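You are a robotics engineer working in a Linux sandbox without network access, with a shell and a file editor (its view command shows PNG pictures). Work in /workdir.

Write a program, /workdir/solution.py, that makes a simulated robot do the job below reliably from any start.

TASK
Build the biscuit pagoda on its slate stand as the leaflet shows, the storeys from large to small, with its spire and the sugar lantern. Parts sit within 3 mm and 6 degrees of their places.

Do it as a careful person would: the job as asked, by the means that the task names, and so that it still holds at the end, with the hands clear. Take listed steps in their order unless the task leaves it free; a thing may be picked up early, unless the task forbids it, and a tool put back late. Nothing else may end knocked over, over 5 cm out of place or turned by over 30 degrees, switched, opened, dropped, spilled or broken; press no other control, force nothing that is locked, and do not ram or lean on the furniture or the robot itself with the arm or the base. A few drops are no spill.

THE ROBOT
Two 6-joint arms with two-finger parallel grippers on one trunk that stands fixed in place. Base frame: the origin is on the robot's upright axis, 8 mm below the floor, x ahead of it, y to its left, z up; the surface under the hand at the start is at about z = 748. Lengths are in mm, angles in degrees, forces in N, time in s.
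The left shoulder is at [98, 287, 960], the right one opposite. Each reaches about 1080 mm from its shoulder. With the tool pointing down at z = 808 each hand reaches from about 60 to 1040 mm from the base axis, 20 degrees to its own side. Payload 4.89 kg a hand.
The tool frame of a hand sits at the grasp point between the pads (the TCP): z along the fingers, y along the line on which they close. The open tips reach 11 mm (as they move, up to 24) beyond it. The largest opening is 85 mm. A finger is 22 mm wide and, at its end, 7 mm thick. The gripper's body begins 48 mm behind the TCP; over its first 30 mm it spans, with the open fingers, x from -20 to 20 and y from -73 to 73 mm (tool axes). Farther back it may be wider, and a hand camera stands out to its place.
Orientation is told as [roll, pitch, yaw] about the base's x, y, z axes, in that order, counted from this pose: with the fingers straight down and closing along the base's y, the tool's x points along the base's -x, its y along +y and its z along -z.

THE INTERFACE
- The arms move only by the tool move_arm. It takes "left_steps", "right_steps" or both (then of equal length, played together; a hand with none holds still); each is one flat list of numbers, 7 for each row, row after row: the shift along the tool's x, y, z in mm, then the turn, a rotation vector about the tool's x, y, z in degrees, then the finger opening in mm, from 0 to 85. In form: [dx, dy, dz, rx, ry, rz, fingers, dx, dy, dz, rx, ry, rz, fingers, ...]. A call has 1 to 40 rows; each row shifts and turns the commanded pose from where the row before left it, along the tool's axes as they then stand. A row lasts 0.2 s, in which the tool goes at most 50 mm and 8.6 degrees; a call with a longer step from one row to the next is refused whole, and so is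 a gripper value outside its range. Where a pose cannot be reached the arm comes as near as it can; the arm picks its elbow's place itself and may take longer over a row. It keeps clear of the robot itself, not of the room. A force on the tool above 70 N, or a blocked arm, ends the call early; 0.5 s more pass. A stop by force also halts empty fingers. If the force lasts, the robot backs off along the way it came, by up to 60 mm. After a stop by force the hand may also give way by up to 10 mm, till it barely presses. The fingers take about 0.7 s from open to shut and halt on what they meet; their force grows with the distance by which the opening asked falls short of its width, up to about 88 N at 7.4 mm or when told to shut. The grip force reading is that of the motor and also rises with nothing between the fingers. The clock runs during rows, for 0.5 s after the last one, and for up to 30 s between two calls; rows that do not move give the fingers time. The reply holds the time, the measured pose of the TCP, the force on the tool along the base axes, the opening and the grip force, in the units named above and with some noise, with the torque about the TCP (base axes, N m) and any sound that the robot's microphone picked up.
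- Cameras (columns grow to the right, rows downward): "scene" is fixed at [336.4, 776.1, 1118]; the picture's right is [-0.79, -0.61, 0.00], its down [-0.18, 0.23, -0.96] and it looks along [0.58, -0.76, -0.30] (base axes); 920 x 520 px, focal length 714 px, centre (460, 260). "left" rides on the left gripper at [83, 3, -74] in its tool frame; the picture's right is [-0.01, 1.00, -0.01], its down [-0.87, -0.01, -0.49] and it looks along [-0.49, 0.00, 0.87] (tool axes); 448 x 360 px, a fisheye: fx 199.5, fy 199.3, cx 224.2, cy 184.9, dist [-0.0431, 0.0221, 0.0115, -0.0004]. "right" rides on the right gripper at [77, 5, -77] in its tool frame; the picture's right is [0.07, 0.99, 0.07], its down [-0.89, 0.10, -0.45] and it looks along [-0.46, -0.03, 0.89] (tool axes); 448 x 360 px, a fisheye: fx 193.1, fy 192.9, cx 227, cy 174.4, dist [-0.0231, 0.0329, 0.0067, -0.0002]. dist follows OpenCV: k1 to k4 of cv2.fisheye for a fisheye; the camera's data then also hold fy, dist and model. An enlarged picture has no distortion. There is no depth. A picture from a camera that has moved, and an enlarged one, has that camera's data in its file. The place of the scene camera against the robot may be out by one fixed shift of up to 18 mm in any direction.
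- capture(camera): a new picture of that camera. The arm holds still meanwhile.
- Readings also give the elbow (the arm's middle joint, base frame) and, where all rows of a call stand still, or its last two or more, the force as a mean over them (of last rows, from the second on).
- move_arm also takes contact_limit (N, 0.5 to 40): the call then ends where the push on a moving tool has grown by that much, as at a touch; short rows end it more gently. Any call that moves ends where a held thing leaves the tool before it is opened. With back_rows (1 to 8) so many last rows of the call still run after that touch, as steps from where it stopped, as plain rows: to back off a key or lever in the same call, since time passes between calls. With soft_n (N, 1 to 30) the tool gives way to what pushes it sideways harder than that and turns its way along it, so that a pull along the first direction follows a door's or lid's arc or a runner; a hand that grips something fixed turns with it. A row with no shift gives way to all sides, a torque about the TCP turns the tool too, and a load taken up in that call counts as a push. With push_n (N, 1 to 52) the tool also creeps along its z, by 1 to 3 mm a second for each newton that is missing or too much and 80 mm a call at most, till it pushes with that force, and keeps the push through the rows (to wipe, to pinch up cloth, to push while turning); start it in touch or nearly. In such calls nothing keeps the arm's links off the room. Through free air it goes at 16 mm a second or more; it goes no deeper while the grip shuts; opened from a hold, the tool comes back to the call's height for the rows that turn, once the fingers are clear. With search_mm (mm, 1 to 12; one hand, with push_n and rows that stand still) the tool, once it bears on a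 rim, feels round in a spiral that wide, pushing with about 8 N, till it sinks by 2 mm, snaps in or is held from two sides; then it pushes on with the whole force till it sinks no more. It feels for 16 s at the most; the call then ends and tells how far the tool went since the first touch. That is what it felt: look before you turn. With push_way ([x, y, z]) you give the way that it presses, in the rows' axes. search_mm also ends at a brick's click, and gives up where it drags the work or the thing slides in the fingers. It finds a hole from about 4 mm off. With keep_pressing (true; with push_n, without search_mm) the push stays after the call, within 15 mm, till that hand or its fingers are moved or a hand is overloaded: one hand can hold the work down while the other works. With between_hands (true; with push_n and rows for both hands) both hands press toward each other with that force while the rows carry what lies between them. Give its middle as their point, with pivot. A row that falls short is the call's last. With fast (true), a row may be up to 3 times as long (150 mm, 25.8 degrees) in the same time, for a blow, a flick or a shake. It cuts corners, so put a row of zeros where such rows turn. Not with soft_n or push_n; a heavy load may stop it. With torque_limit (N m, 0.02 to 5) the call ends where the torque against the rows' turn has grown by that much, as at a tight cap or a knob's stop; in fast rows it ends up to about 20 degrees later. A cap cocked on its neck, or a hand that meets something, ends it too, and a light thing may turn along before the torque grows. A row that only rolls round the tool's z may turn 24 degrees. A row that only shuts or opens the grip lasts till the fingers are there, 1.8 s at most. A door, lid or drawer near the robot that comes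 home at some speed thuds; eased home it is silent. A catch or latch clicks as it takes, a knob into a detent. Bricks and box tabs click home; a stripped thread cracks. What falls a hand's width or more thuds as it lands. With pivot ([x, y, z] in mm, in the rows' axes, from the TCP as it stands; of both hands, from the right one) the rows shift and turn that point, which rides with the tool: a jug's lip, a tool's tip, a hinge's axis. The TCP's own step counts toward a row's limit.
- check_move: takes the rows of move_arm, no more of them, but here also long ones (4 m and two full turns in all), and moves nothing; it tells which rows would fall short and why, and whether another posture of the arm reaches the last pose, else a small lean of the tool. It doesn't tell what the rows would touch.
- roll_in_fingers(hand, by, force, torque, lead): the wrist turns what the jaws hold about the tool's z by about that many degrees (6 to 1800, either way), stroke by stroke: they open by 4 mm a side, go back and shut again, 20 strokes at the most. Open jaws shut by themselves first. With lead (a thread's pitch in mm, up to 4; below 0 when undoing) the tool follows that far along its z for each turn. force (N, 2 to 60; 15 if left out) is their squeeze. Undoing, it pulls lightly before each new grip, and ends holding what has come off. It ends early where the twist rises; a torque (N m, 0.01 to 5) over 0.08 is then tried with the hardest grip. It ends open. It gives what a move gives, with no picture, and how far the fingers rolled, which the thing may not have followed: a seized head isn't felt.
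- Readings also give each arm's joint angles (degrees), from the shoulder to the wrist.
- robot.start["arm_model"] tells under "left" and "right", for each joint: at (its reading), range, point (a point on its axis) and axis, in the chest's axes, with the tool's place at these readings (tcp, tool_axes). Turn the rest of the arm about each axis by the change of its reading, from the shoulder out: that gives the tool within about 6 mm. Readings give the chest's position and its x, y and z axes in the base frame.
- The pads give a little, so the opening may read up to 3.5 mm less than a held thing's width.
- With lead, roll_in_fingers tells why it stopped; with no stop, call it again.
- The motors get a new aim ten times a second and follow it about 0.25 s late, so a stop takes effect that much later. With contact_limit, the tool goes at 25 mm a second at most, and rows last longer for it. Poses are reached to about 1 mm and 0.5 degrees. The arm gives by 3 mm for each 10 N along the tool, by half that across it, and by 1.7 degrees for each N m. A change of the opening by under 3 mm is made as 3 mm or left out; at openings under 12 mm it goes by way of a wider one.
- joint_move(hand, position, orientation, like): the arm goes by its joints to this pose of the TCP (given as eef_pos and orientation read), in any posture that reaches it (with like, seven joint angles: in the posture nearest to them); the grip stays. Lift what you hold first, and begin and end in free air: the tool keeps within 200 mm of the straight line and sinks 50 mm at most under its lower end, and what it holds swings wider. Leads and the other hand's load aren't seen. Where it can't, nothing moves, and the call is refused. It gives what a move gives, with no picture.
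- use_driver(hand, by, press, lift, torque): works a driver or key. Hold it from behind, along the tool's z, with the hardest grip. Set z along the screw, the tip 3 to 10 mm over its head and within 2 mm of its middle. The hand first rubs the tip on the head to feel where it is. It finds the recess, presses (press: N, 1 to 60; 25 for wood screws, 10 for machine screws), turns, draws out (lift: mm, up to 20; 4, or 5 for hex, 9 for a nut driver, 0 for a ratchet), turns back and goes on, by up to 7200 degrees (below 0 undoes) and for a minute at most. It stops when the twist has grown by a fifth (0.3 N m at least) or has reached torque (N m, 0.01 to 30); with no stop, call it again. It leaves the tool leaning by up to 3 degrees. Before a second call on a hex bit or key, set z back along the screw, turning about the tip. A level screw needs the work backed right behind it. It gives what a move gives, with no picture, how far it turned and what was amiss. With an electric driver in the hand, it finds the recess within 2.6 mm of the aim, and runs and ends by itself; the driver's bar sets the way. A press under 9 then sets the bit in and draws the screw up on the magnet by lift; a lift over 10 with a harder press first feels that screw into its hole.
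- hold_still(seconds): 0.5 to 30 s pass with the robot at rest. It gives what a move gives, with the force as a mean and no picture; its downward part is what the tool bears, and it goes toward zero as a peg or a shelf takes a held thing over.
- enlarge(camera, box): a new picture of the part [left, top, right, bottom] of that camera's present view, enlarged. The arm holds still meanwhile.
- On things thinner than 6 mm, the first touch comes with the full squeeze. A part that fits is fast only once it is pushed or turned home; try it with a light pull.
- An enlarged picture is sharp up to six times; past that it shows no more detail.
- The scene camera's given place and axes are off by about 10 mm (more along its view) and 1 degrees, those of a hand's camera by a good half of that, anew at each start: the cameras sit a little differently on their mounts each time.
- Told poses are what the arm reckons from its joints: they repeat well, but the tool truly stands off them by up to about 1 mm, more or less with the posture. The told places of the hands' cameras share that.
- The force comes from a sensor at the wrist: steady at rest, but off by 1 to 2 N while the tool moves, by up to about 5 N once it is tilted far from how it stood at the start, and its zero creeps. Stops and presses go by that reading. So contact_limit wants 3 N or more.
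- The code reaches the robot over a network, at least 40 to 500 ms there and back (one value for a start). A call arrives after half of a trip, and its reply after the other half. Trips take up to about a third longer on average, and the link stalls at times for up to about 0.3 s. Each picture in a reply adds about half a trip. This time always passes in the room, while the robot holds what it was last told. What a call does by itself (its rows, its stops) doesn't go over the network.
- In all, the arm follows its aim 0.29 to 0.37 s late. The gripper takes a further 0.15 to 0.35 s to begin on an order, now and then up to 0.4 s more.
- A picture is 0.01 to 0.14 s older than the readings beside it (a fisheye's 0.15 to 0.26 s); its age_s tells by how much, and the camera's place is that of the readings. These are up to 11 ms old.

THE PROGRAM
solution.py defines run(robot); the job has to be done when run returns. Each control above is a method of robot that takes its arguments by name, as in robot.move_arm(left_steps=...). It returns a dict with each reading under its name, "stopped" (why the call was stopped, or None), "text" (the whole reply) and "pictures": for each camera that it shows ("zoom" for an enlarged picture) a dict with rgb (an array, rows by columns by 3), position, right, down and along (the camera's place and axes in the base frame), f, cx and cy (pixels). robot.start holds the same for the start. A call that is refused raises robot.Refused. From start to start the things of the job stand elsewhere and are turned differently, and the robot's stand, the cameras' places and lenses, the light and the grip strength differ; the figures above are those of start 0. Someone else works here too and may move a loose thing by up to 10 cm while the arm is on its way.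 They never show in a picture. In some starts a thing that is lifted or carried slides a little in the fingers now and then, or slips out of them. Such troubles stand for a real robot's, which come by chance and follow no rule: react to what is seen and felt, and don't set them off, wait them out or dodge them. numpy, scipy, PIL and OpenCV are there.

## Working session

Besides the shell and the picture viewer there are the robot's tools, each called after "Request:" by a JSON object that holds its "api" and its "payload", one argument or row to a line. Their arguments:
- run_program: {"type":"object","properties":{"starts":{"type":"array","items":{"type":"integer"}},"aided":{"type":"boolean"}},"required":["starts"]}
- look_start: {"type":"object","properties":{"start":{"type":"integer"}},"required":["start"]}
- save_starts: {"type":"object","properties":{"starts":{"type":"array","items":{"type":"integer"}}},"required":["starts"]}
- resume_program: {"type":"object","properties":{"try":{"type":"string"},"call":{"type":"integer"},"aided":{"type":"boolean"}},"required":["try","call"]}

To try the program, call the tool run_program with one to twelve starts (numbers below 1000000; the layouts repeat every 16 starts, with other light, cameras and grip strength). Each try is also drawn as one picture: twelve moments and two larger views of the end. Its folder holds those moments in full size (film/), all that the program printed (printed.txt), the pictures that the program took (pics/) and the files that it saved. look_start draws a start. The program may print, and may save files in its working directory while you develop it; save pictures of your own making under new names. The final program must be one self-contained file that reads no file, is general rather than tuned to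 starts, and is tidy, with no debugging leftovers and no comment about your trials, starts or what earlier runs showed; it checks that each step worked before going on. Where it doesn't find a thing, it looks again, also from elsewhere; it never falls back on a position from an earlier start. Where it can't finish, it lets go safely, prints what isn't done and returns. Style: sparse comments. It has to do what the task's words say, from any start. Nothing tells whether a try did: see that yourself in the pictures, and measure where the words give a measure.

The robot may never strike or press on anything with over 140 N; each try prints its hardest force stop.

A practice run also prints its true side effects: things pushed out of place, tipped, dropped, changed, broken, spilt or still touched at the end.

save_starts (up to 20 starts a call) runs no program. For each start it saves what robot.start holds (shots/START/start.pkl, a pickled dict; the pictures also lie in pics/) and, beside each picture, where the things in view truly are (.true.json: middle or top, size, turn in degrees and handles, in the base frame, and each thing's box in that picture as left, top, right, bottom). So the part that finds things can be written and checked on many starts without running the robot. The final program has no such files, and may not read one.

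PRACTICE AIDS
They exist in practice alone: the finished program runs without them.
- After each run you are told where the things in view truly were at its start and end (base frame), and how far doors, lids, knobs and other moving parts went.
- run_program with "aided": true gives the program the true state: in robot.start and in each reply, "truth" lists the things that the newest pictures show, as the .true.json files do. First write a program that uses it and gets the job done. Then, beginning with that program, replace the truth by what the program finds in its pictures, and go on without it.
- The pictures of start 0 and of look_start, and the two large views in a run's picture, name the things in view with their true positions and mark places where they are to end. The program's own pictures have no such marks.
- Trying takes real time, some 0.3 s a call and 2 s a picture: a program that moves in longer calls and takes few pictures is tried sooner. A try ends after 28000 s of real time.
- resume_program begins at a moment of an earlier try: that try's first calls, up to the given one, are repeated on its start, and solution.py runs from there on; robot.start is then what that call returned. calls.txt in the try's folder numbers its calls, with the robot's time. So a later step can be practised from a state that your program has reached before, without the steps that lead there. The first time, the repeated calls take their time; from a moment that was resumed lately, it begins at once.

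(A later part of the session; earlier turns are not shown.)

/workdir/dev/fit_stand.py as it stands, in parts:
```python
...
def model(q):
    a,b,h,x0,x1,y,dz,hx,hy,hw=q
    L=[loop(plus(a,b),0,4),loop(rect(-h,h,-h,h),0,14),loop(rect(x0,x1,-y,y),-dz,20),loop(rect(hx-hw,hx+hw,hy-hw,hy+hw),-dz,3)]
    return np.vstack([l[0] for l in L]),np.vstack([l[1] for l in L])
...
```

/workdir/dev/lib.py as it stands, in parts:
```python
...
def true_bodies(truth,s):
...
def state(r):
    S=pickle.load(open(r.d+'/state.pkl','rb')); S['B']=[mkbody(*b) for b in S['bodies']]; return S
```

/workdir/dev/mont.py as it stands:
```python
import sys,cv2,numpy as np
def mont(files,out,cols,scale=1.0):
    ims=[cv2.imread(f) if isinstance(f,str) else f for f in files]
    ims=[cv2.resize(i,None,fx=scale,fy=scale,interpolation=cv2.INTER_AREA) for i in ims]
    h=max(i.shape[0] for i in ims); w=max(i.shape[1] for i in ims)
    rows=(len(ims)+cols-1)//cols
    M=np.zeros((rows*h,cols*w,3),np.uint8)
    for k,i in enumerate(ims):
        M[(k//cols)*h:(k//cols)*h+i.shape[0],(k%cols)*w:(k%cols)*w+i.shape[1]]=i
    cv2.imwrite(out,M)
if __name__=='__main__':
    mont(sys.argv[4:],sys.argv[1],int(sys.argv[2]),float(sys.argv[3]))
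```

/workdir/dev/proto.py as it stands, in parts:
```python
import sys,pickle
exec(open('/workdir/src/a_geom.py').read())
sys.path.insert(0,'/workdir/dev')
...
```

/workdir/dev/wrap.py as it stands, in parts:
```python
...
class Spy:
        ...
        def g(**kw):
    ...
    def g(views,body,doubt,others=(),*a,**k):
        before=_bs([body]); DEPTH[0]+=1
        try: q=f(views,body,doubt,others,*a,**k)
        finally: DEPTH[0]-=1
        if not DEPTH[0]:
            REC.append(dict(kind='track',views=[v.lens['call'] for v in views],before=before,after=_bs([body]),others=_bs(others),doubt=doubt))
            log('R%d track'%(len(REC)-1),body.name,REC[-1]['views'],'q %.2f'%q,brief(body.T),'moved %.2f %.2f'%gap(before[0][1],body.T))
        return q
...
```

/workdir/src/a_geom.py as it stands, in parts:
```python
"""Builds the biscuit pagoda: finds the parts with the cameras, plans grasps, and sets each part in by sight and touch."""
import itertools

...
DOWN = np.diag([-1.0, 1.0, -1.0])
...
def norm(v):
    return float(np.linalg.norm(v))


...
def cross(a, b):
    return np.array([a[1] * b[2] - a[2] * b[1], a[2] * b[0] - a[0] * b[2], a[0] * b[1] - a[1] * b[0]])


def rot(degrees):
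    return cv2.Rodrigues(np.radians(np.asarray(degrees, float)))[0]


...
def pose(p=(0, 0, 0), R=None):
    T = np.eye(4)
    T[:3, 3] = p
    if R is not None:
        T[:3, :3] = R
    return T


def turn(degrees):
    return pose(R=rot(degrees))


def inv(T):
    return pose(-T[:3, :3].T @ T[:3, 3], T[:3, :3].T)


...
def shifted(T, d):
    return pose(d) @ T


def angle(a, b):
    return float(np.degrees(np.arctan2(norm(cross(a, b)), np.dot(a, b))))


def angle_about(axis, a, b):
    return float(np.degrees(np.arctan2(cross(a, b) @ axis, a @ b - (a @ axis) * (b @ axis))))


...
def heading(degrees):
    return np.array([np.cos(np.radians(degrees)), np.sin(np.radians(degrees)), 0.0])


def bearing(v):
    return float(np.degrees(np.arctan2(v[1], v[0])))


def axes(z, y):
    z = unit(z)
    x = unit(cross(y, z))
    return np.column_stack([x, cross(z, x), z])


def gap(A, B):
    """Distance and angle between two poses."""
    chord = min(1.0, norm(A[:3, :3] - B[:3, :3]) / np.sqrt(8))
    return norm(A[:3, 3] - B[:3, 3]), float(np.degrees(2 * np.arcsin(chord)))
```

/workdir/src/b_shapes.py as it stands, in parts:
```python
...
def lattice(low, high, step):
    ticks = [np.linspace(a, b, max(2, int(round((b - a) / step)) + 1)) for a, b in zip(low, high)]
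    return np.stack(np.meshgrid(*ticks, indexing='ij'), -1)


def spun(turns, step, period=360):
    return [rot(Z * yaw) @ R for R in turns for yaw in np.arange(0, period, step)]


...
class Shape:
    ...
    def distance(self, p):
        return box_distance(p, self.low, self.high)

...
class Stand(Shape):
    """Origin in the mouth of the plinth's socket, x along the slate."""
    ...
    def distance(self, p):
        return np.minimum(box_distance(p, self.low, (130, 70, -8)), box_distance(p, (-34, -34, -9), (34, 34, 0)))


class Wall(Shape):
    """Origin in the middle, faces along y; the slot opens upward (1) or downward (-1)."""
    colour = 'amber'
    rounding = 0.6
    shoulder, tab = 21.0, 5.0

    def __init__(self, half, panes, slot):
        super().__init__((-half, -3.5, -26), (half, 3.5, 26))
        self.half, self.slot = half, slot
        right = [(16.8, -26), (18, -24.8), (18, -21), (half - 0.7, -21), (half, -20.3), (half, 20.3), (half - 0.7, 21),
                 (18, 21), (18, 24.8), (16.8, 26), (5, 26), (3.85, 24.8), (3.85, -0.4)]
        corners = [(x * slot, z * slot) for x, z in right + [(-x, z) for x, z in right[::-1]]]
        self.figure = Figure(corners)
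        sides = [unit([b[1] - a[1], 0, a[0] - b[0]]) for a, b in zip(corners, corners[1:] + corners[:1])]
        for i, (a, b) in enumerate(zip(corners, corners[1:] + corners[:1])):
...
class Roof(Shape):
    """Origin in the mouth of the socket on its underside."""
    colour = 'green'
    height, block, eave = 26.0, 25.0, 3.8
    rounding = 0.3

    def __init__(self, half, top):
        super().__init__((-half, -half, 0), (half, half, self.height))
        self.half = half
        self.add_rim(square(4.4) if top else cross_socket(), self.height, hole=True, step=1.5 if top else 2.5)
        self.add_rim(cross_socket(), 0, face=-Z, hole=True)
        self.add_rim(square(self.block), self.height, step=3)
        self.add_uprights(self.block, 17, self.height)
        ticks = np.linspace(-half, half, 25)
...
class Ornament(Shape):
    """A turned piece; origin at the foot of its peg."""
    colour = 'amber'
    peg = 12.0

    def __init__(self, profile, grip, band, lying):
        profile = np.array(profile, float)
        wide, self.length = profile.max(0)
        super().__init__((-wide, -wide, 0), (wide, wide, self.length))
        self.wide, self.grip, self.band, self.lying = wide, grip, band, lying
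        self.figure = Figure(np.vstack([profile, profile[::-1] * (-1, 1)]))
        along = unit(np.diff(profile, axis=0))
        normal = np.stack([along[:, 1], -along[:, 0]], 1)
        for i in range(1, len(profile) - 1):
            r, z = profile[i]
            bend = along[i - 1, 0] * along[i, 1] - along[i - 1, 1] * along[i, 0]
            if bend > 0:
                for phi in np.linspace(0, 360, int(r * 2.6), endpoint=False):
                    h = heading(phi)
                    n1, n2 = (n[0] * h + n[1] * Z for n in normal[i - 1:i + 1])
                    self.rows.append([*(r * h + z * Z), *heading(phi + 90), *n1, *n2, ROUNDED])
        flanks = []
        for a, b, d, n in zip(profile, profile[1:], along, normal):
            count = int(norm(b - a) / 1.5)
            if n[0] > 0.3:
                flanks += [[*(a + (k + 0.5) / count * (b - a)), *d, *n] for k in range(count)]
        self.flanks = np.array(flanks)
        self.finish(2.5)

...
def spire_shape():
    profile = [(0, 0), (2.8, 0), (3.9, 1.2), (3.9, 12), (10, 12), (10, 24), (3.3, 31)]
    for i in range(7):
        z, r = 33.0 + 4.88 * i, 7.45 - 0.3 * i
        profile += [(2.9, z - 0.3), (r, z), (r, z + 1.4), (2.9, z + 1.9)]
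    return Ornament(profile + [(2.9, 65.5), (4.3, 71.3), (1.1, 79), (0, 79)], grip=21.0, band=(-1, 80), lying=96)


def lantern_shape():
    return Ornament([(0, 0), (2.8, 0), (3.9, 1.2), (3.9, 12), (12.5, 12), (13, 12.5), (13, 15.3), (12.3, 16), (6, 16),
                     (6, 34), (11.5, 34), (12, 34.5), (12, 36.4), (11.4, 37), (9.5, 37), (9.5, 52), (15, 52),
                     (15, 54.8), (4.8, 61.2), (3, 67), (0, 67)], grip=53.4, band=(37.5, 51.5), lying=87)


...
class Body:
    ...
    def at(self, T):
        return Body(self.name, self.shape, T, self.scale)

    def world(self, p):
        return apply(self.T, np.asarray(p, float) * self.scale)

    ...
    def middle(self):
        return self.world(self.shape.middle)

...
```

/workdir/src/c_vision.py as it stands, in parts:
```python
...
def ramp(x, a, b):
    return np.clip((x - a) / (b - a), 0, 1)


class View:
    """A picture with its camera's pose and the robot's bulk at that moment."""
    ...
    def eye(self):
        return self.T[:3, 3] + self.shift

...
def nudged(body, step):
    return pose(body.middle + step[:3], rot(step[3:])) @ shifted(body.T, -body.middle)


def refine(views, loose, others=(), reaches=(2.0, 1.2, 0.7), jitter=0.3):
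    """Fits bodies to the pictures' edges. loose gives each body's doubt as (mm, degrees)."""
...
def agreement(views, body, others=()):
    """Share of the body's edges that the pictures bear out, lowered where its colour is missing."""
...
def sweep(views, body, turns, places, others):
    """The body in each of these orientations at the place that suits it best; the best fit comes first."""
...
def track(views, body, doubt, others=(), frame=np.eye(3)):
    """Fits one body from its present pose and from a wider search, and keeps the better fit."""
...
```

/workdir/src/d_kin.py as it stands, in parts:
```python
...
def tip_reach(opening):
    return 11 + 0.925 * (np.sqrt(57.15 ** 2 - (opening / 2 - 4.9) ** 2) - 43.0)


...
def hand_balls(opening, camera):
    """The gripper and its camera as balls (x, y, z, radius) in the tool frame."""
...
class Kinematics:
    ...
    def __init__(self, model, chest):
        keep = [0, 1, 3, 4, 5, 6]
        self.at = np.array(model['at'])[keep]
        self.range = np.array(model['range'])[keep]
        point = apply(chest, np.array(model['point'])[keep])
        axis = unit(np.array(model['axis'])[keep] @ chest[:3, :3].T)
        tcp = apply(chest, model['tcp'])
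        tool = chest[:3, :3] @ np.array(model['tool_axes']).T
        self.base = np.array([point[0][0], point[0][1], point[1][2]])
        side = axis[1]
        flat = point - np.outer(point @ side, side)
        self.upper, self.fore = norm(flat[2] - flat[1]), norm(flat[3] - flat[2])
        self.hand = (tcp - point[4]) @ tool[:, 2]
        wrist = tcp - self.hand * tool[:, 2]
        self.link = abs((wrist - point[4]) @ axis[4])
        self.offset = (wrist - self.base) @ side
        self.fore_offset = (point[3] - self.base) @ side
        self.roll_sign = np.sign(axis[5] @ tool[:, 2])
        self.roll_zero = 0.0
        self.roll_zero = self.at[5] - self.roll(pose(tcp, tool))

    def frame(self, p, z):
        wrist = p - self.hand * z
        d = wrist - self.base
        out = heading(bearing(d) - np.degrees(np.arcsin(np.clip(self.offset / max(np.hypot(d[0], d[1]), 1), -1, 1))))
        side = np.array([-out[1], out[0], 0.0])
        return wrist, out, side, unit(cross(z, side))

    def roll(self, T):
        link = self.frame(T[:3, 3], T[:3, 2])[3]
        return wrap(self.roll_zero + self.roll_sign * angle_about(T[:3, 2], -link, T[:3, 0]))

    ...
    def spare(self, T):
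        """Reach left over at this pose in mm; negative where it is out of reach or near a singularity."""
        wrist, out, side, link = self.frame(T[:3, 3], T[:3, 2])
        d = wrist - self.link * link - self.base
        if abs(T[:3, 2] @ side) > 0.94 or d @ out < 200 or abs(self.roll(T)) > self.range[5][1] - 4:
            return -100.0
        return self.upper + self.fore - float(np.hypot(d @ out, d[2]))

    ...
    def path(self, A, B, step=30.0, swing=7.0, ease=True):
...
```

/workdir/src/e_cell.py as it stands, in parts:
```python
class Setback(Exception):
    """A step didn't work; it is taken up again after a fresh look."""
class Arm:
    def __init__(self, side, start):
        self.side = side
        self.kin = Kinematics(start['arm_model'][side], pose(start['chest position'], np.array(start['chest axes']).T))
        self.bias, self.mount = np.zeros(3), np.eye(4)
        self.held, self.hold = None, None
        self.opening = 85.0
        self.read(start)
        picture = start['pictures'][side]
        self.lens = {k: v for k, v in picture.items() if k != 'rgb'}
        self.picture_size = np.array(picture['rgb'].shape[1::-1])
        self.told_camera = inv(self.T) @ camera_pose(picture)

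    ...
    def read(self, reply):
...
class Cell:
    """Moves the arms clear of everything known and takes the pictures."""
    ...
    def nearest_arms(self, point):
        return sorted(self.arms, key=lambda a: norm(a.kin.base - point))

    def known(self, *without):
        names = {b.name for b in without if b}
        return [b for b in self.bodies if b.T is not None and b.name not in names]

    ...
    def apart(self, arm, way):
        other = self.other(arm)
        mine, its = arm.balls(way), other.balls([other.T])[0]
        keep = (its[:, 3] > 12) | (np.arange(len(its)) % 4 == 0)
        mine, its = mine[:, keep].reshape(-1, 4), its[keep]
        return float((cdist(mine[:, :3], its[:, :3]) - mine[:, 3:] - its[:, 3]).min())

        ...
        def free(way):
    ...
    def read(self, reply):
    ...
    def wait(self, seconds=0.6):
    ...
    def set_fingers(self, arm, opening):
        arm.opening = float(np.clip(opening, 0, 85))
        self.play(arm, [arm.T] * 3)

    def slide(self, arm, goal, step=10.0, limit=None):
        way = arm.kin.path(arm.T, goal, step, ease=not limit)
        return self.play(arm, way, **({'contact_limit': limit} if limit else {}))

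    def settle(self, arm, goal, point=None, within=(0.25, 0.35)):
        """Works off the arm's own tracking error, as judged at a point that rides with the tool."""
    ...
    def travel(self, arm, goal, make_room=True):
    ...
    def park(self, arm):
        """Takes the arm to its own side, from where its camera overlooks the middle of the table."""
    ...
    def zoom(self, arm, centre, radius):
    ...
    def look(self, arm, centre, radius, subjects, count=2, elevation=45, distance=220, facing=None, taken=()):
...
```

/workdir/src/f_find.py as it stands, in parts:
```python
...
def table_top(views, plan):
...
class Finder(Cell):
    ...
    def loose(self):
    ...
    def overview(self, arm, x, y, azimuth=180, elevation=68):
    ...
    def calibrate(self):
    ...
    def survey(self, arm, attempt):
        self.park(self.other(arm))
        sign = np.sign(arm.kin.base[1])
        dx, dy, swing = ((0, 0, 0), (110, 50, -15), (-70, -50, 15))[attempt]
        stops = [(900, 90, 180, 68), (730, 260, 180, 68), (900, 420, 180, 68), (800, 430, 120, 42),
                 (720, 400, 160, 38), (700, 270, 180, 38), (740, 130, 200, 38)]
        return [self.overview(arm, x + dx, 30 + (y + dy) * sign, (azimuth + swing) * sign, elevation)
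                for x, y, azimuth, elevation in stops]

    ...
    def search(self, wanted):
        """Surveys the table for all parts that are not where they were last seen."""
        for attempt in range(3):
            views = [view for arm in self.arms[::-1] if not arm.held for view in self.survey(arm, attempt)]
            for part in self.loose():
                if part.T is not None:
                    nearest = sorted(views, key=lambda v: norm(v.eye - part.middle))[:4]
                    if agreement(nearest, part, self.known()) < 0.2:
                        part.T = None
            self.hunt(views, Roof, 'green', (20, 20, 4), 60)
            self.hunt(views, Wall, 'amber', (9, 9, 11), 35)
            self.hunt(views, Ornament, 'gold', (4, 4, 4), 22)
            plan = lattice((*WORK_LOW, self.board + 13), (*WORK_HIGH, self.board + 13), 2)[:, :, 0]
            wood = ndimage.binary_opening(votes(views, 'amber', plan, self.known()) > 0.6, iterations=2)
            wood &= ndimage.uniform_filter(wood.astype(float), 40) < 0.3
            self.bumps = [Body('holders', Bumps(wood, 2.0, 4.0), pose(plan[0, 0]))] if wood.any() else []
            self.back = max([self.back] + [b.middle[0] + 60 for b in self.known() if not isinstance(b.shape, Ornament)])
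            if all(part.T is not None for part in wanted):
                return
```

View /workdir/pics/m1.png

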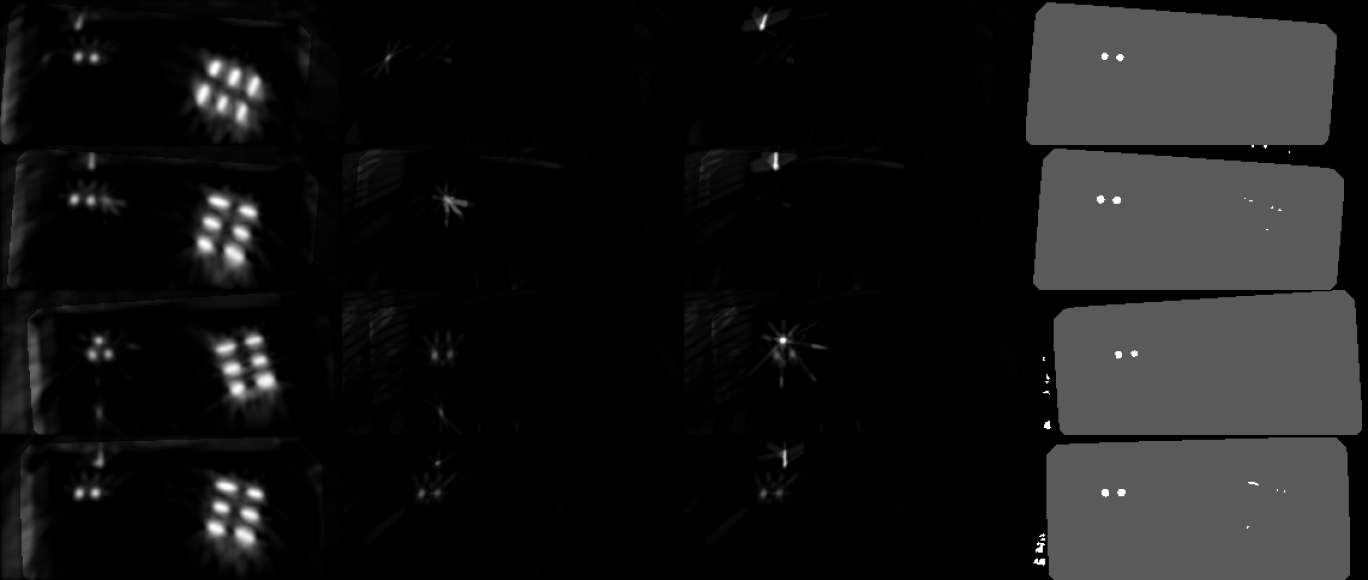

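```bash
cd /workdir && cat > src/g_grasp.py <<'E'
# ---------------------------------------------------------------- taking parts

STANDOFF = 50.0


class Grip:
    """A way to hold a part: the tool's pose in the part's frame, with the contact at (side, depth) on the pads."""

    def __init__(self, contact, R, width, cost, side=0.0, depth=11.0, play=7.0):
        self.T = pose(np.array(contact) - R @ (side, 0, tip_reach(width) - depth), R)
        self.width, self.open, self.cost = width, width + 2 * play, cost

    def fits(self, body):
        for opening in (self.width, self.open):
            balls = hand_balls(opening, pose((80, 0, -75)))
            clear = body.at(inv(self.T)).distance(balls[:, :3]) - balls[:, 3]
            if (clear < np.where(balls[:, 3] > 6, 2.5, -0.6)).any():
                return False
        return True


def tilted(degrees):
    return rot(Y * degrees) @ DOWN


def wall_grips(wall):
    for tilt, x in itertools.product(range(-80, 81, 10), (0, -18.5, 18.5, -22, 22, -26, 26, -31, 31)):
        if abs(x) < wall.shape.half * wall.scale - 3:
            yield Grip((x, 0, 10), tilted(tilt), 7 * wall.scale, abs(tilt) / 70 + abs(x) / 60)


def roof_grips(roof):
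    pad = lattice((-11, 0, -36), (11, 0, 0), 1).reshape(-1, 3)
    for tilt in range(-60, 61, 6):
        p = pad @ tilted(tilt).T
        rise = 17.3 * roof.scale - p[:, 2].min()
        touching = p[p[:, 2] + rise < Roof.height * roof.scale]
        yield Grip((-touching[:, 0].mean(), 0, rise), tilted(tilt), 2 * Roof.block * roof.scale, abs(tilt) / 50, depth=0)


def ornament_grips(ornament, stations):
    for (z, radius), tilt, margin, side, play in itertools.product(stations, range(-105, 106, 15), (9, 7, 5), (0, -1, 1), (5, 2.5)):
        cost = abs(tilt) / 250 + (9 - margin) / 6 + abs(side) / 5 + (5 - play) / 4
        yield Grip(Z * z * ornament.scale, tilted(tilt), 2 * radius * ornament.scale, cost, side * (11 - margin), margin, play)


def grips(body):
    if isinstance(body.shape, Ornament):
        return ornament_grips(body, body.shape.stations[:1])
    return wall_grips(body) if isinstance(body.shape, Wall) else roof_grips(body)


def twins(body, T):
    """The poses in which the body looks the same as in T."""
    if isinstance(body.shape, Ornament) and T[2, 2] < 0.995:
        T = pose(T[:3, 3], axes(T[:3, 2], cross(Z, T[:3, 2])))
    return [T @ turn(Z * spin) for spin in range(0, 360, body.shape.period)]


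def backed_off(T, distance=STANDOFF):
    return T @ pose(-Z * distance)


class Handler(Finder):
    """Plans grasps, picks parts up and puts them down."""

    def strain(self, arm, body, grip, rise, need):
        """How awkward it is to hold the body where it is and up to some height above; infinite if impossible."""
        T = body.T @ grip.T
        coming = [backed_off(T, d) for d in (0, 12, 28, STANDOFF)]
        going = [shifted(T, Z * rise * share) for share in (0, 0.4, 1)]
        spare = min(arm.kin.spare(P) for P in (T, coming[-1], going[-1]))
        if spare < 7 or abs(arm.kin.roll(T)) > arm.kin.roll_limit - 10:
            return np.inf
        floor = min(body.world(body.shape.skin)[:, 2].min(), self.board + 14)
        room = np.r_[self.room(arm, coming, grip.open, body, floor=floor), self.room(arm, going, grip.width, body, floor=floor)]
        if room.min() < need:
            return np.inf
        return (ramp(room.min(), 4, -4) * 2.4 + ramp(room[3], 25, 0) * 0.3 + ramp(spare, 45, 5) * 0.7
                + abs(arm.kin.roll(T)) / 900 + angle(T[:3, 2], -Z) / 300)

    def choose(self, part, options, targets, rise, need=0.6, arms=None):
        """The best arm, grip, pose of the part in the grasp and target for a transfer, or None."""
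        starts = [(0.0, T) for T in twins(part, part.T)]
        if isinstance(part.shape, Wall) and part.T[2, 2] > 0.99:
            foot = pose(Z * part.shape.low[2] * part.scale)
            starts += [(abs(lean) / 3, T @ foot @ turn(X * lean) @ inv(foot)) for _, T in starts for lean in (-3, 3, -6, 6)]
        best, plan = np.inf, None
        for grip in sorted(options, key=lambda g: g.cost):
            if grip.cost > best - 0.4:
                break
            if not grip.fits(part):
                continue
            for arm in arms or self.arms:
                take, start = min(((c + self.strain(arm, part.at(T), grip, 20, need), T) for c, T in starts if grip.cost + c < best),
                                  key=lambda o: o[0])
                if grip.cost + take < best:
                    put, target = min(((self.strain(arm, part.at(T), grip, rise, 0.6), T) for T in targets), key=lambda o: o[0])
                    if grip.cost + take + put < best:
                        best, plan = grip.cost + take + put, (arm, grip, start, target)
        return plan

    def confirm(self, part, views):
        """Refits a loose part; it counts as lost unless the newest picture bears it out."""
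        trial = part.at(part.T)
        track(views, trial, (2, 2, 2, 1.5, 1.5, 1.5), self.known())
        if agreement(views[-1:], trial, self.known()) < 0.5:
            part.T = None
            raise Setback('the %s is no longer where it was' % part.name)
        part.T = trial.T

    def check_hold(self, arm):
        if arm.width < arm.opening + 0.5:
            part, arm.held = arm.held, None
            part.T = None
            raise Setback('the %s is not in the fingers' % part.name)

    def close_on(self, arm, part, grip, start):
        self.set_fingers(arm, grip.width - part.shape.squeeze)
        if not arm.opening + 0.5 < arm.width < grip.width + 2.5:
            self.set_fingers(arm, grip.open)
            self.slide(arm, backed_off(arm.T), 6)
            raise Setback('the fingers did not close on the %s' % part.name)
        arm.held, arm.hold, arm.grip = part, inv(arm.T) @ start, grip

    def pick(self, part, arm, grip, start):
        offset = inv(part.T) @ start
        self.set_fingers(arm, 85)
        views = self.look(arm, part.middle, part.radius + 8, [part], 1, facing=part.T[:3, 1] if isinstance(part.shape, Wall) else None)
        self.confirm(part, views)
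        self.set_fingers(arm, grip.open)
        self.travel(arm, backed_off(part.T @ offset @ grip.T))
        self.wait()
        self.confirm(part, views + [self.zoom(arm, part.middle, part.radius)])
        goal = part.T @ offset @ grip.T
        if self.slide(arm, backed_off(goal, 8), 4, limit=5) or self.slide(arm, goal, 1.5, limit=5):
            self.slide(arm, backed_off(arm.T), 6)
            raise Setback('the fingers met something on their way to the %s' % part.name)
        self.settle(arm, goal)
        self.close_on(arm, part, grip, part.T @ offset)
        stuck = self.slide(arm, shifted(arm.T, 20 * Z), 3, limit=15)
        self.check_hold(arm)
        if stuck:
            self.let_go(arm)
            raise Setback('the %s does not come free' % part.name)

    def let_go(self, arm):
        arm.held = None
        self.set_fingers(arm, arm.grip.open)
        self.slide(arm, backed_off(arm.T), 5, limit=6)

    def put_down(self, arm, target):
        goal = target @ inv(arm.hold)
        self.travel(arm, shifted(goal, 25 * Z))
        if not self.slide(arm, shifted(goal, 4 * Z), 3, limit=4):
            self.slide(arm, shifted(goal, -0.5 * Z), 0.8, limit=4)
        self.check_hold(arm)
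        self.let_go(arm)


E
cat > src/h_build.py <<'E'
# ---------------------------------------------------------------- building

HOVER = 14.0


class Builder(Handler):
    """Sets the parts in their seats, one arm carrying and the other watching."""

    def __init__(self, robot):
        super().__init__(robot)
        self.lantern, self.spire = self.parts[-2:]
        self.vacant = []

    # -- where things belong

    def supports(self, part):
        if part is self.lantern:
            return [self.stand]
        index = self.parts.index(part) if part is not self.spire else 9
        return self.bodies[index - index % 3:index + 1]

    def nominal(self, part):
        """The part's place in the stand's frame."""
        if part is self.stand:
            return np.eye(4)
        if part is self.lantern:
            return pose((Stand.lantern_hole - Z * Ornament.peg) * part.scale)
        storey, step = divmod(self.parts.index(part), 3)
        height = -Ornament.peg if part is self.spire else Wall.shoulder * (1, 1, 2)[step]
        return pose(Z * (storey * (2 * Wall.shoulder + Roof.height) + height) * part.scale, rot(Z * (0, 90, 0)[step]))

    def seat(self, part):
        """The part's place as the parts that bear it actually sit."""
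        bearers = self.supports(part)[-2:]
        wanted = self.nominal(part)
        offers = [inv(self.stand.T) @ b.T @ inv(self.nominal(b)) @ wanted for b in bearers]
        yaw = np.mean([angle_about(Z, wanted[:3, 0], T[:3, 0]) for T in offers])
        return self.stand.T @ pose(np.mean([T[:3, 3] for T in offers], axis=0), rot(Z * yaw) @ wanted[:3, :3])

    def joints(self, part):
        """Heights over its seat at which the part enters a slot, socket or hole."""
        if isinstance(part.shape, Ornament):
            return [Ornament.peg * part.scale]
        whole = Wall.shoulder + Wall.tab
        crossing = isinstance(part.shape, Wall) and part.shape.slot < 0
        return [h * part.scale for h in ([2 * whole, whole] if crossing else []) + [Wall.tab]]

    @staticmethod
    def nearest_twin(part, T, near):
        if isinstance(part.shape, Ornament):
            return pose(T[:3, 3], axes(T[:3, 2], near[:3, 1]))
        return min(twins(part, T), key=lambda twin: gap(twin, near)[1])

    def sits(self, part, place, within):
        part.T = self.nearest_twin(part, part.T, place)
        return bool(np.all(np.less(gap(part.T, place), within)))

    # -- keeping an eye on the tower

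    def watch_stand(self, arm):
        """Follows the stand, and what is on it, if it has been moved."""
        self.park(arm)
        self.wait()
        stand = self.stand.at(self.stand.T)
        view = self.zoom(arm, stand.middle, 125)
        if track([view], stand, (2, 2, 0.5, 0.1, 0.1, 1), self.known()) > 0.6 and gap(stand.T, self.stand.T)[0] < 3:
            return
        for dx, dy in ((0, 0), (-60, 80), (-60, -80)):
            view = self.overview(arm, *(self.stand.middle[:2] + (dx, dy)), bearing(arm.kin.base - stand.middle), 55)
            places = lattice(self.stand.middle - (120, 120, 0), self.stand.middle + (120, 120, 0), 5)[:, :, 0].reshape(-1, 3)
            trials = sweep([view], stand, spun([self.stand.T[:3, :3]], 3), places, [])[:6]
            stand = max(trials, key=lambda t: track([view], t, (4, 4, 2, 0.5, 0.5, 2), self.carried(t)))
            views = self.look(arm, stand.middle, 130, [], elevation=35, distance=340)
            if track(views, stand, (3, 3, 3, 1, 1, 2), self.carried(stand)) > 0.6:
                for part, moved in zip(self.placed, self.carried(stand)):
                    part.T = moved.T
                self.stand.T = stand.T
                self.review(arm)
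                raise Setback('the stand has moved')
        raise Setback('the stand is not to be seen')

    def carried(self, stand):
        return [part.at(stand.T @ inv(self.stand.T) @ part.T) for part in self.placed]

    def review(self, arm):
        """Checks all that is built; what is amiss, and all above it, counts as loose again."""
        if not self.placed:
            return
        top = max(part.middle[2] for part in self.placed) + 35 - self.stand.T[2, 3]
        views = self.look(arm, self.stand.world((25, -10, top / 2 - 10)), max(top / 2 + 30, 115), self.placed, 3, 22, 330)
        refine(views, {self.stand: (0.2, 0.1), **{p: (1.0, 1.5) for p in self.placed}}, self.known(), (2.5, 1.5, 1.0), 0.6)
        for part in list(self.placed):
            seen = agreement(views, part, self.known()) > 0.45
            borne = all(b is self.stand or b in self.placed for b in self.supports(part))
            if not (seen and borne and self.sits(part, self.stand.T @ self.nominal(part), (3, 6))):
                self.placed.remove(part)
                part.T = part.T if seen else None

    # -- setting a part in

    def measure(self, arm, part, views, doubt):
        """Fits the part together with its supports; tells whether all of them are borne out."""
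        supports = self.supports(part)
        track(views, part, doubt, self.known(), arm.T[:3, :3])
        refine(views, {part: (1.5, 2.0), **{b: (0.25, 0.4) for b in supports if b is not self.stand}, self.stand: (0.05, 0.03)},
               self.known(), (2.4, 1.5, 1.0, 0.7), 0.6)
        return min(agreement(views, b, self.known()) for b in [part] + supports[-2:]) > 0.5

    def sights(self, arm, part, watch):
        """Pictures of the part at its seat: the watching arm's from new viewpoints or from where it is, then its own."""
        seat = self.seat(part)
        centre = (part.middle + seat[:3, 3]) / 2 - 8 * Z
        radius = 0.75 * part.radius + norm(part.middle - seat[:3, 3]) / 2 + 12
        self.wait()
        if watch:
            views = self.look(self.other(arm), centre, radius, [part] + self.supports(part)[-2:], watch, 24, 230)
        else:
            views = [self.zoom(self.other(arm), centre, radius)]
        return views + [self.zoom(arm, centre, radius)]

    def align(self, arm, part):
        """Brings the part right over its seat; returns the tool's pose for the seated part."""
        for attempt in range(5):
            views = self.sights(arm, part, 0 if attempt % 2 else 2)
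            self.check_hold(arm)
            expected = inv(self.seat(part)) @ part.T
            if not any(self.measure(arm, part, views, doubt) for doubt in ((1.5, 0.7, 1.5, 1, 3, 1), (5, 1, 5, 3, 14, 3))):
                raise Setback('the %s or its seat does not look as it should' % part.name)
            arm.hold = inv(arm.T) @ part.T
            surprise = gap(inv(self.seat(part)) @ part.T, expected)
            goal = self.nearest_twin(part, self.seat(part), part.T) @ inv(arm.hold)
            if self.room(arm, [goal, shifted(goal, Z * (self.joints(part)[0] + HOVER))], floor=self.board).min() < -self.leeway(part):
                raise Setback('the %s has slid too far in the fingers' % part.name)
            large = surprise[0] > 3 or surprise[1] > 4
            above = shifted(goal, Z * (self.joints(part)[0] + (HOVER if large else 4)))
            self.slide(arm, above, 3, limit=4)
            self.settle(arm, above, part.T[:3, 3])
            if attempt and surprise[0] < 0.5 and surprise[1] < 1.2:
                return goal
        raise Setback('the %s does not keep still over its seat' % part.name)

    @staticmethod
    def leeway(part):
        """How far above its seat the part may be let go."""
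        return 5.0 if isinstance(part.shape, Ornament) else 1.0

    def lower(self, arm, goal, step, rest):
        """Goes down gently; tells whether the way was free."""
        stopped = self.slide(arm, goal, step, limit=4)
        self.wait(0.5)
        self.check_hold(arm)
        return not stopped and arm.force[2] - rest < 2.0

    def insert(self, arm, part, goal, feel):
        self.wait(0.5)
        rest = arm.force[2]
        yaw = bearing(self.stand.T[:3, 0])
        nudges = [0 * Z] + [r * heading(yaw + a + b) for r, b in ((0.6, 0), (0.9, 45), (1.3, 0)) for a in (0, 180, 90, 270) if feel]
        for joint in self.joints(part):
            for nudge in nudges:
                above = shifted(goal, nudge + Z * (joint + 1.5))
                if not self.lower(arm, above, 1.5, rest):
                    return False
                self.settle(arm, above, part.T[:3, 3], (0.15, 0.3))
                if self.lower(arm, shifted(above, -4 * Z), 0.6, rest):
                    goal = shifted(goal, nudge)
                    break
                self.slide(arm, above, 2)
            else:
                return False
        short = max(-0.3, 0.3 - self.room(arm, [goal], floor=self.board)[0])
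        self.lower(arm, shifted(goal, Z * short), 0.6, rest)
        return arm.T[2, 3] - goal[2, 3] < self.leeway(part) + 1.5

    def place(self, arm):
        part, grip = arm.held, arm.grip
        self.watch_stand(self.other(arm))
        rise = self.joints(part)[0] + HOVER
        grip.T = inv(arm.hold)
        strain, target = min(((self.strain(arm, part.at(T), grip, rise, -self.leeway(part)), T) for T in twins(part, self.seat(part))),
                             key=lambda o: o[0])
        if np.isinf(strain) or any(b not in self.placed + [self.stand] for b in self.supports(part)):
            self.lay_down(arm)
            return
        self.travel(arm, shifted(target @ grip.T, Z * rise))
        for attempt in range(3):
            goal = self.align(arm, part)
            if self.insert(arm, part, goal, feel=attempt > 0):
                break
            self.slide(arm, shifted(arm.T, Z * (goal[2, 3] + rise - arm.T[2, 3])), 3, limit=8)
        else:
            raise Setback('the %s does not go in' % part.name)
        self.let_go(arm)
        seen = self.measure(arm, part, self.sights(arm, part, 1), (0.7, 0.7, 0.7, 1, 1, 1))
        if not (seen and self.sits(part, self.seat(part), (1.8, 5.5 if isinstance(part.shape, Ornament) else 2.5))):
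            raise Setback('the %s does not sit right' % part.name)
        self.placed.append(part)

    # -- fetching a part

    def resting_places(self, part):
        """Poses in which the part can lie where a roof has been, or else on the slate."""
        spots = self.vacant + [self.stand.world((102, 20, -8))]
        others = [b for b in self.known(part) if b is not self.stand]
        spots = sorted(spots, key=lambda p: min([b.distance(p) for b in others] + [99]) < part.radius + 5)[:max(1, len(spots) - 1)]
        places = []
        for spot, R in itertools.product(spots, spun([rot(X * part.shape.lying), rot(X * -part.shape.lying)], 30)):
            points = part.shape.skin @ R.T * part.scale
            places.append(pose(spot - (*points[:, :2].mean(0), points[:, 2].min()), R))
        return places

    def lay_down(self, arm):
        part = arm.held
        arm.grip.T = inv(arm.hold)
        for drop in (0, 5, 10, 20, 40):
            options = [(self.strain(arm, part.at(T), arm.grip, 25, 0.3), T) for T in (shifted(P, Z * drop) for P in self.resting_places(part))]
            strain, target = min(options, key=lambda o: o[0])
            if np.isfinite(strain):
                return self.put_down(arm, target)
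        raise Setback('there is no place to put the %s down' % part.name)

    def set_aside(self, part):
        for need in (0.6, -1.5, -3.5):
            plan = self.choose(part, ornament_grips(part, part.shape.stations), self.resting_places(part), 25, need)
            if plan:
                self.pick(part, *plan[:3])
                return self.put_down(plan[0], plan[3])
        raise Setback('the %s cannot be reached' % part.name)

    def fetch(self, part):
        """Picks the part up, or does one thing that helps toward that."""
        ornaments = [p for p in (self.lantern, self.spire) if p in self.loose() and p.T is not None]
        lifted = np.vstack([part.world(part.shape.skin) + Z * h for h in (6, 12, 18, 24)])
        for other in ornaments:
            if part not in ornaments and other.distance(lifted).min() < 1:
                return self.set_aside(other)
        for choice in ornaments if part in ornaments else [part]:
            plan = self.choose(choice, grips(choice), twins(choice, self.seat(choice)), self.joints(choice)[0] + HOVER)
            if plan:
                self.pick(choice, *plan[:3])
                if isinstance(choice.shape, Roof) and abs(plan[2][2, 3] - self.board) < 3:
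                    self.vacant.append(plan[2][:3, 3])
                return
        near = [p for p in ornaments if norm(p.middle - part.middle) < 150]
        if not near:
            raise Setback('there is no way to grip the %s' % part.name)
        self.set_aside(min(near, key=lambda p: norm(p.middle - part.middle)))

    # -- the whole job

    def advance(self):
        for arm in self.arms:
            if arm.held:
                self.check_hold(arm)
                return self.place(arm)
        part = self.loose()[0]
        if part.T is not None:
            return self.fetch(part)
        self.search(self.loose())
        if part.T is None:
            raise Setback('the %s is not to be found' % part.name)

    def build(self):
        self.calibrate()
        setbacks = 0
        for _ in range(90):
            count = len(self.placed)
            try:
                if count < len(self.parts):
                    self.advance()
                else:
                    self.review(self.nearest_arms(self.stand.middle)[0])
                    if len(self.placed) == count:
                        return
            except (Setback, self.robot.Refused) as trouble:
                print('Setback: %s.' % trouble)
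                self.wait(1.0)
                setbacks += 1
            setbacks *= len(self.placed) <= count
            if setbacks > 7:
                return

    def withdraw(self):
        for arm in self.arms:
            with contextlib.suppress(Setback, self.robot.Refused):
                if arm.held:
                    self.lay_down(arm)
                self.park(arm)


def run(robot):
    builder = Builder(robot)
    try:
        builder.build()
    except (Setback, robot.Refused) as trouble:
        print('Stopped: %s.' % trouble)
    builder.withdraw()
    missing = [part.name for part in builder.parts if part not in builder.placed]
    print('Not in place: %s.' % '; '.join(missing) if missing else 'The pagoda is built, with its spire and lantern.')
E
python - <<'E'
import re
def sub(f,*pairs):
    s=open(f).read()
    for a,b in pairs:
        assert a in s,(f,a); s=s.replace(a,b)
    open(f,'w').write(s)
sub('/workdir/src/a_geom.py',("import itertools","import contextlib\nimport itertools"))
sub('/workdir/src/b_shapes.py',
 ("    shoulder, tab = 21.0, 5.0\n","    shoulder, tab = 21.0, 5.0\n    period, lying, squeeze = 180, 90, 3.0\n"),
 ("    rounding = 0.3\n","    period, lying, squeeze = 90, 0, 6.0\n    rounding = 0.3\n"),
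 ("    peg = 12.0\n","    peg = 12.0\n    period, squeeze = 15, 4.0\n"),
 ('"""A turned piece; origin at the foot of its peg."""','"""A turned piece; origin at the foot of its peg. Stations are the heights and radii at which to grip it."""'),
 ("profile, grip, band, lying)","profile, stations, band, lying)"),("self.wide, self.grip, self.band, self.lying = wide, grip, band, lying","self.stations, self.band, self.lying = stations, band, lying"),
 ("(0, 79)], grip=21.0, band=(-1, 80), lying=96)","(0, 79)],\n                    stations=[(21.0, 10.0)], band=(-1, 80), lying=96)"),
 (" grip=53.4, band=(37.5, 51.5), lying=87)","\n                    stations=[(53.4, 15.0), (14.0, 13.0)], band=(37.5, 51.5), lying=87)"))
sub('/workdir/src/c_vision.py',("    return pose(body.middle + step[:3], rot(step[3:])) @ shifted(body.T, -body.middle)",
"""    idle = body.T[:3, 2] * isinstance(body.shape, Ornament)
    return pose(body.middle + step[:3], rot(step[3:] - idle * (idle @ step[3:]))) @ shifted(body.T, -body.middle)"""))
sub('/workdir/src/d_kin.py',("        self.range = np.array(model['range'])[keep]\n","        self.roll_limit = min(model['range'][6][1], 180) - 4\n"),("self.range[5][1] - 4:","self.roll_limit:"))
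sub('/workdir/src/e_cell.py',("self.held, self.hold = None, None","self.held = self.hold = self.grip = None"),
("""        self.opening = float(np.clip(opening, 0, 85))""" if 0 else """        arm.opening = float(np.clip(opening, 0, 85))
        self.play(arm, [arm.T] * 3)
""","""        if opening != arm.opening:
            arm.opening = float(np.clip(opening, 0, 85))
            self.play(arm, [arm.T] * 3)
"""),
("""        way = arm.kin.path(arm.T, goal, step, ease=not limit)
""","""        if abs(arm.kin.roll(goal) - arm.kin.roll(arm.T)) > 60 or arm.kin.spare(goal) < 0:
            raise Setback('the %s arm is at the end of its range' % arm.side)
        if self.apart(arm, [goal]) < 15 and not self.other(arm).held:
            self.park(self.other(arm))
        way = arm.kin.path(arm.T, goal, step, min(step, 7.0), ease=not limit)
"""))
sub('/workdir/src/f_find.py',("            wood &= ndimage.uniform_filter(wood.astype(float), 40) < 0.3\n","            wood &= ndimage.binary_erosion(table_top(views, plan - 24 * Z), iterations=20)\n"),
("        self.park(self.other(arm))\n        sign = np.sign(arm.kin.base[1])\n        dx","        for each in (arm, self.other(arm)):\n            self.park(each)\n        self.set_fingers(arm, 85)\n        sign = np.sign(arm.kin.base[1])\n        dx"),
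("self.known()) < 0.2:","self.known()) < 0.4:"))
E
cat > dev/sub.py <<'E'
def sub(f,*pairs):
    f=f if f.startswith('/') else '/workdir/src/'+f
    s=open(f).read()
    for a,b in pairs:
        assert s.count(a)==1,(f,s.count(a),a); s=s.replace(a,b)
    open(f,'w').write(s)
def cut(f,a,b,new):
    f=f if f.startswith('/') else '/workdir/src/'+f
    s=open(f).read(); i=s.index(a); j=s.index(b,i+1) if b else len(s)
    open(f,'w').write(s[:i]+new+s[j:])
E
python - <<'E'
import pickle,json,glob
s=pickle.load(open('/workdir/shots/0/start.pkl','rb')); print(s['arm_model']['left']['range'], s.keys()); print(glob.glob('/workdir/shots/0/*/*'))
print(str(json.load(open(glob.glob('/workdir/shots/0/pics/*scene.true.json')[0])))[:400])
E
```

```text
[[-170.0, 170.0], [-95.0, 112.0], [0.0, 0.0], [2.0, 164.0], [-66.0, 273.0], [-170.0, 170.0], [-175.0, 175.0]] dict_keys(['stopped', 'text', 'clock', 'left_eef_pos', 'left_orientation', 'left_ft_force', 'left_torque', 'left_width', 'left_finger_force', 'left_joint angles', 'left_elbow', 'right_eef_pos', 'right_orientation', 'right_ft_force', 'right_torque', 'right_width', 'right_finger_force', 'right_joint angles', 'right_elbow', 'chest position', 'chest axes', 'pictures', 'arm_model'])
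['/workdir/shots/0/pics/000_scene.png', '/workdir/shots/0/pics/000_left.json', '/workdir/shots/0/pics/000_left.png', '/workdir/shots/0/pics/000_scene.json', '/workdir/shots/0/pics/000_scene.true.json', '/workdir/shots/0/pics/000_right.true.json', '/workdir/shots/0/pics/000_right.png', '/workdir/shots/0/pics/000_left.true.json', '/workdir/shots/0/pics/000_right.json']
{'time_s': 0.0, 'things': [{'name': 'slate pagoda stand', 'centre': [799.0, 161.0, 771.0], 'size': [199.0, 133.0, 23.0], 'yaw': -105.0, 'tilt': 0, 'foot_top_z': [759.0, 782.0], 'box': [362, 299, 557, 387]}, {'name': 'large wall biscuit', 'centre': [745.0, 346.0, 793.0], 'size': [83.0, 7.0, 49.0], 'yaw': 76.0, 'tilt': 180, 'foot_top_z': [768.0, 817.0], 'box': [341, 358, 421, 423]}, {'name': 'large 
```

```bash
cd /workdir && cat > dev/mock.py <<'E'
exec(open('/workdir/dev/lib.py').read())
import json
class Mock:
    class Refused(Exception): pass
    def __init__(s,start):
        s.start=start; s.state={k:v for k,v in start.items() if k.startswith(('left_','right_'))}; s.calls=0; s.rows=0; s.pics=0
    def T(s,h): return pose(s.state[h+'_eef_pos'],Rotation.from_euler('xyz',s.state[h+'_orientation'],degrees=True).as_matrix()@DOWN)
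    def move_arm(s,left_steps=None,right_steps=None,**k):
        s.calls+=1
        for h,st in (('left',left_steps),('right',right_steps)):
            if st is None: continue
            T=s.T(h)
            for r in np.reshape(st,(-1,7)):
                assert norm(r[:3])<=50 and norm(r[3:6])<=8.6,r
                T=T@pose(r[:3],rot(r[3:6])); s.rows+=1
            s.state[h+'_eef_pos']=T[:3,3]; s.state[h+'_orientation']=Rotation.from_matrix(T[:3,:3]@DOWN).as_euler('xyz',degrees=True); s.state[h+'_width']=r[6]+1
        return dict(s.state,stopped=None)
    def hold_still(s,seconds): s.calls+=1; return dict(s.state,stopped=None)
    def capture(s,camera): s.pics+=1; return dict(pictures={camera:s.start['pictures'][camera]})
    def enlarge(s,camera,box): s.pics+=1; return dict(pictures={'zoom':s.start['pictures'][camera]})
track=lambda *a,**k:0.9; agreement=lambda *a,**k:0.9; refine=lambda *a,**k:None
Cell.view_of=lambda self,arm,p: View(p,arm.T@arm.camera,None)
def setup(n):
    start=pickle.load(open('/workdir/shots/%d/start.pkl'%n,'rb')); seen={}
    for f in glob.glob('/workdir/shots/%d/pics/*.true.json'%n):
        for t in json.load(open(f))['things']: seen[t['name'],t['tilt']>170]=t
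    s=seen['slate pagoda stand',False]['size'][0]/210
    m=Mock(start); b=Builder(m)
    for t in true_bodies(seen.values(),s):
        w=t.name.split()
        p=b.stand if 'slate' in w else b.spire if 'spire' in w else b.lantern if 'lantern' in w else next(p for p in b.parts if p.name.startswith(w[0]) and ('roof' in p.name if 'roof' in w else p.name.endswith('down' if 'dn' in w else 'up')))
        p.T,p.scale=t.T,s
        if isinstance(p.shape,Ornament) and p.T[2,2]<0.9:
            flip=(p.T[0,2]>0) if p.T[2,2]<0.3 else p.T[1,2]<0
            if flip: p.T=pose(p.middle,rot(Z*180))@shifted(p.T,-p.middle)
    b.board=b.stand.world((0,0,-24))[2]; b.calibrate=lambda:None
    b.back=max([b.back]+[x.middle[0]+60 for x in b.known() if not isinstance(x.shape,Ornament)])
    return m,b
if __name__=='__main__':
  for n in map(int,sys.argv[1:]):
    m,b=setup(n); out=[]
    if any(p.T is None for p in b.parts): print(n,'no truth for',[p.name for p in b.parts if p.T is None]); continue
    ch=b.choose
    def choose(part,*a,**k):
        t=time.time(); p=ch(part,*a,**k); nm=''.join(w[0] for w in part.name.split() if w!='slot')
        out.append('%s:%s'%(nm,'NONE' if not p else '%s%d/%d%s'%(p[0].side[0].upper(),angle((p[2]@p[1].T)[:3,2],-Z),angle((p[3]@p[1].T)[:3,2],-Z),'*%d'%round(angle(p[2][:3,2],part.T[:3,2])) if angle(p[2][:3,2],part.T[:3,2])>1 else ''))+('(%ds)'%(time.time()-t) if time.time()-t>5 else ''))
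        return p
    b.choose=choose
    t=time.time(); b.build(); b.withdraw()
    print(n,len(b.placed),' '.join(out),'calls',m.calls,'rows',m.rows,'pics',m.pics,'%.0fs'%(time.time()-t),flush=True)
E
export OMP_NUM_THREADS=1 OPENBLAS_NUM_THREADS=1; (timeout 500 python dev/mock.py 0 1 2 3 > /tmp/a.txt 2>&1 & timeout 500 python dev/mock.py 8 10 13 30 > /tmp/b.txt 2>&1; wait); uniq -c /tmp/a.txt | tail -20; uniq -c /tmp/b.txt | tail -20
```

```text
      1 0 11 lwu:L10/10 lwd:L0/0 lr:R24/24 mwu:L0/0 mwd:L0/0 mr:R29/30 swu:L0/0 swd:L0/0 sr:L0/0 sl:R14/15 s:L0/0(10s) calls 393 rows 2127 pics 113 33s
      8 Setback: no clear way for the left arm.
      1 1 9 lwu:L0/0 lwd:L10/10 lr:R6/6 mwu:L0/0 mwd:L0/0 mr:R6/6 swu:L0/0 swd:L0/0 sr:L0/0 sl:L45/45(8s) calls 346 rows 1663 pics 100 56s
      8 Setback: there is no way to grip the small wall, slot down.
      1 2 7 lwu:L0/0 lwd:L10/10 lr:R29/29 mwu:L20/20 mwd:L0/0 mr:R29/29 swu:L10/10 swd:NONE swd:NONE swd:NONE swd:NONE swd:NONE swd:NONE swd:NONE swd:NONE calls 255 rows 1252 pics 70 26s
      8 Setback: no viewpoint for the left arm.
      1 3 10 lwu:L0/0 lwd:L0/0 lr:L18/18 mwu:L0/0 mwd:L0/0 mr:R29/29 swu:L0/0 swd:L0/0 sr:L0/0 sl:R14/14 s:L29/29(18s) s:L29/29(18s) s:L29/29(18s) s:L29/29(18s) s:L29/29(18s) s:L29/29(17s) s:L29/29(18s) s:L29/29(19s) calls 361 rows 1821 pics 100 173s
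      8 Setback: no clear way for the right arm.
      1 8 3 lwu:L0/0 lwd:L10/10*3 lr:R0/0 mwu:L0/0 calls 172 rows 801 pics 48 27s
      1 10 11 lwu:L0/0 lwd:L3/0*3 lr:R11/12 mwu:L0/0 mwd:L0/0 mr:R12/12 swu:L40/40 swd:L0/0 sr:L12/12 sl:R15/14 s:R15/14(13s) calls 391 rows 2090 pics 113 37s
      1 13 11 lwu:L10/9 lwd:L0/0 lr:R29/29 mwu:L10/10 mwd:L20/20 mr:R36/35 swu:L20/20 swd:L40/40 sr:L11/12 sl:R29/29 s:L29/29(22s) calls 393 rows 2068 pics 113 51s
```

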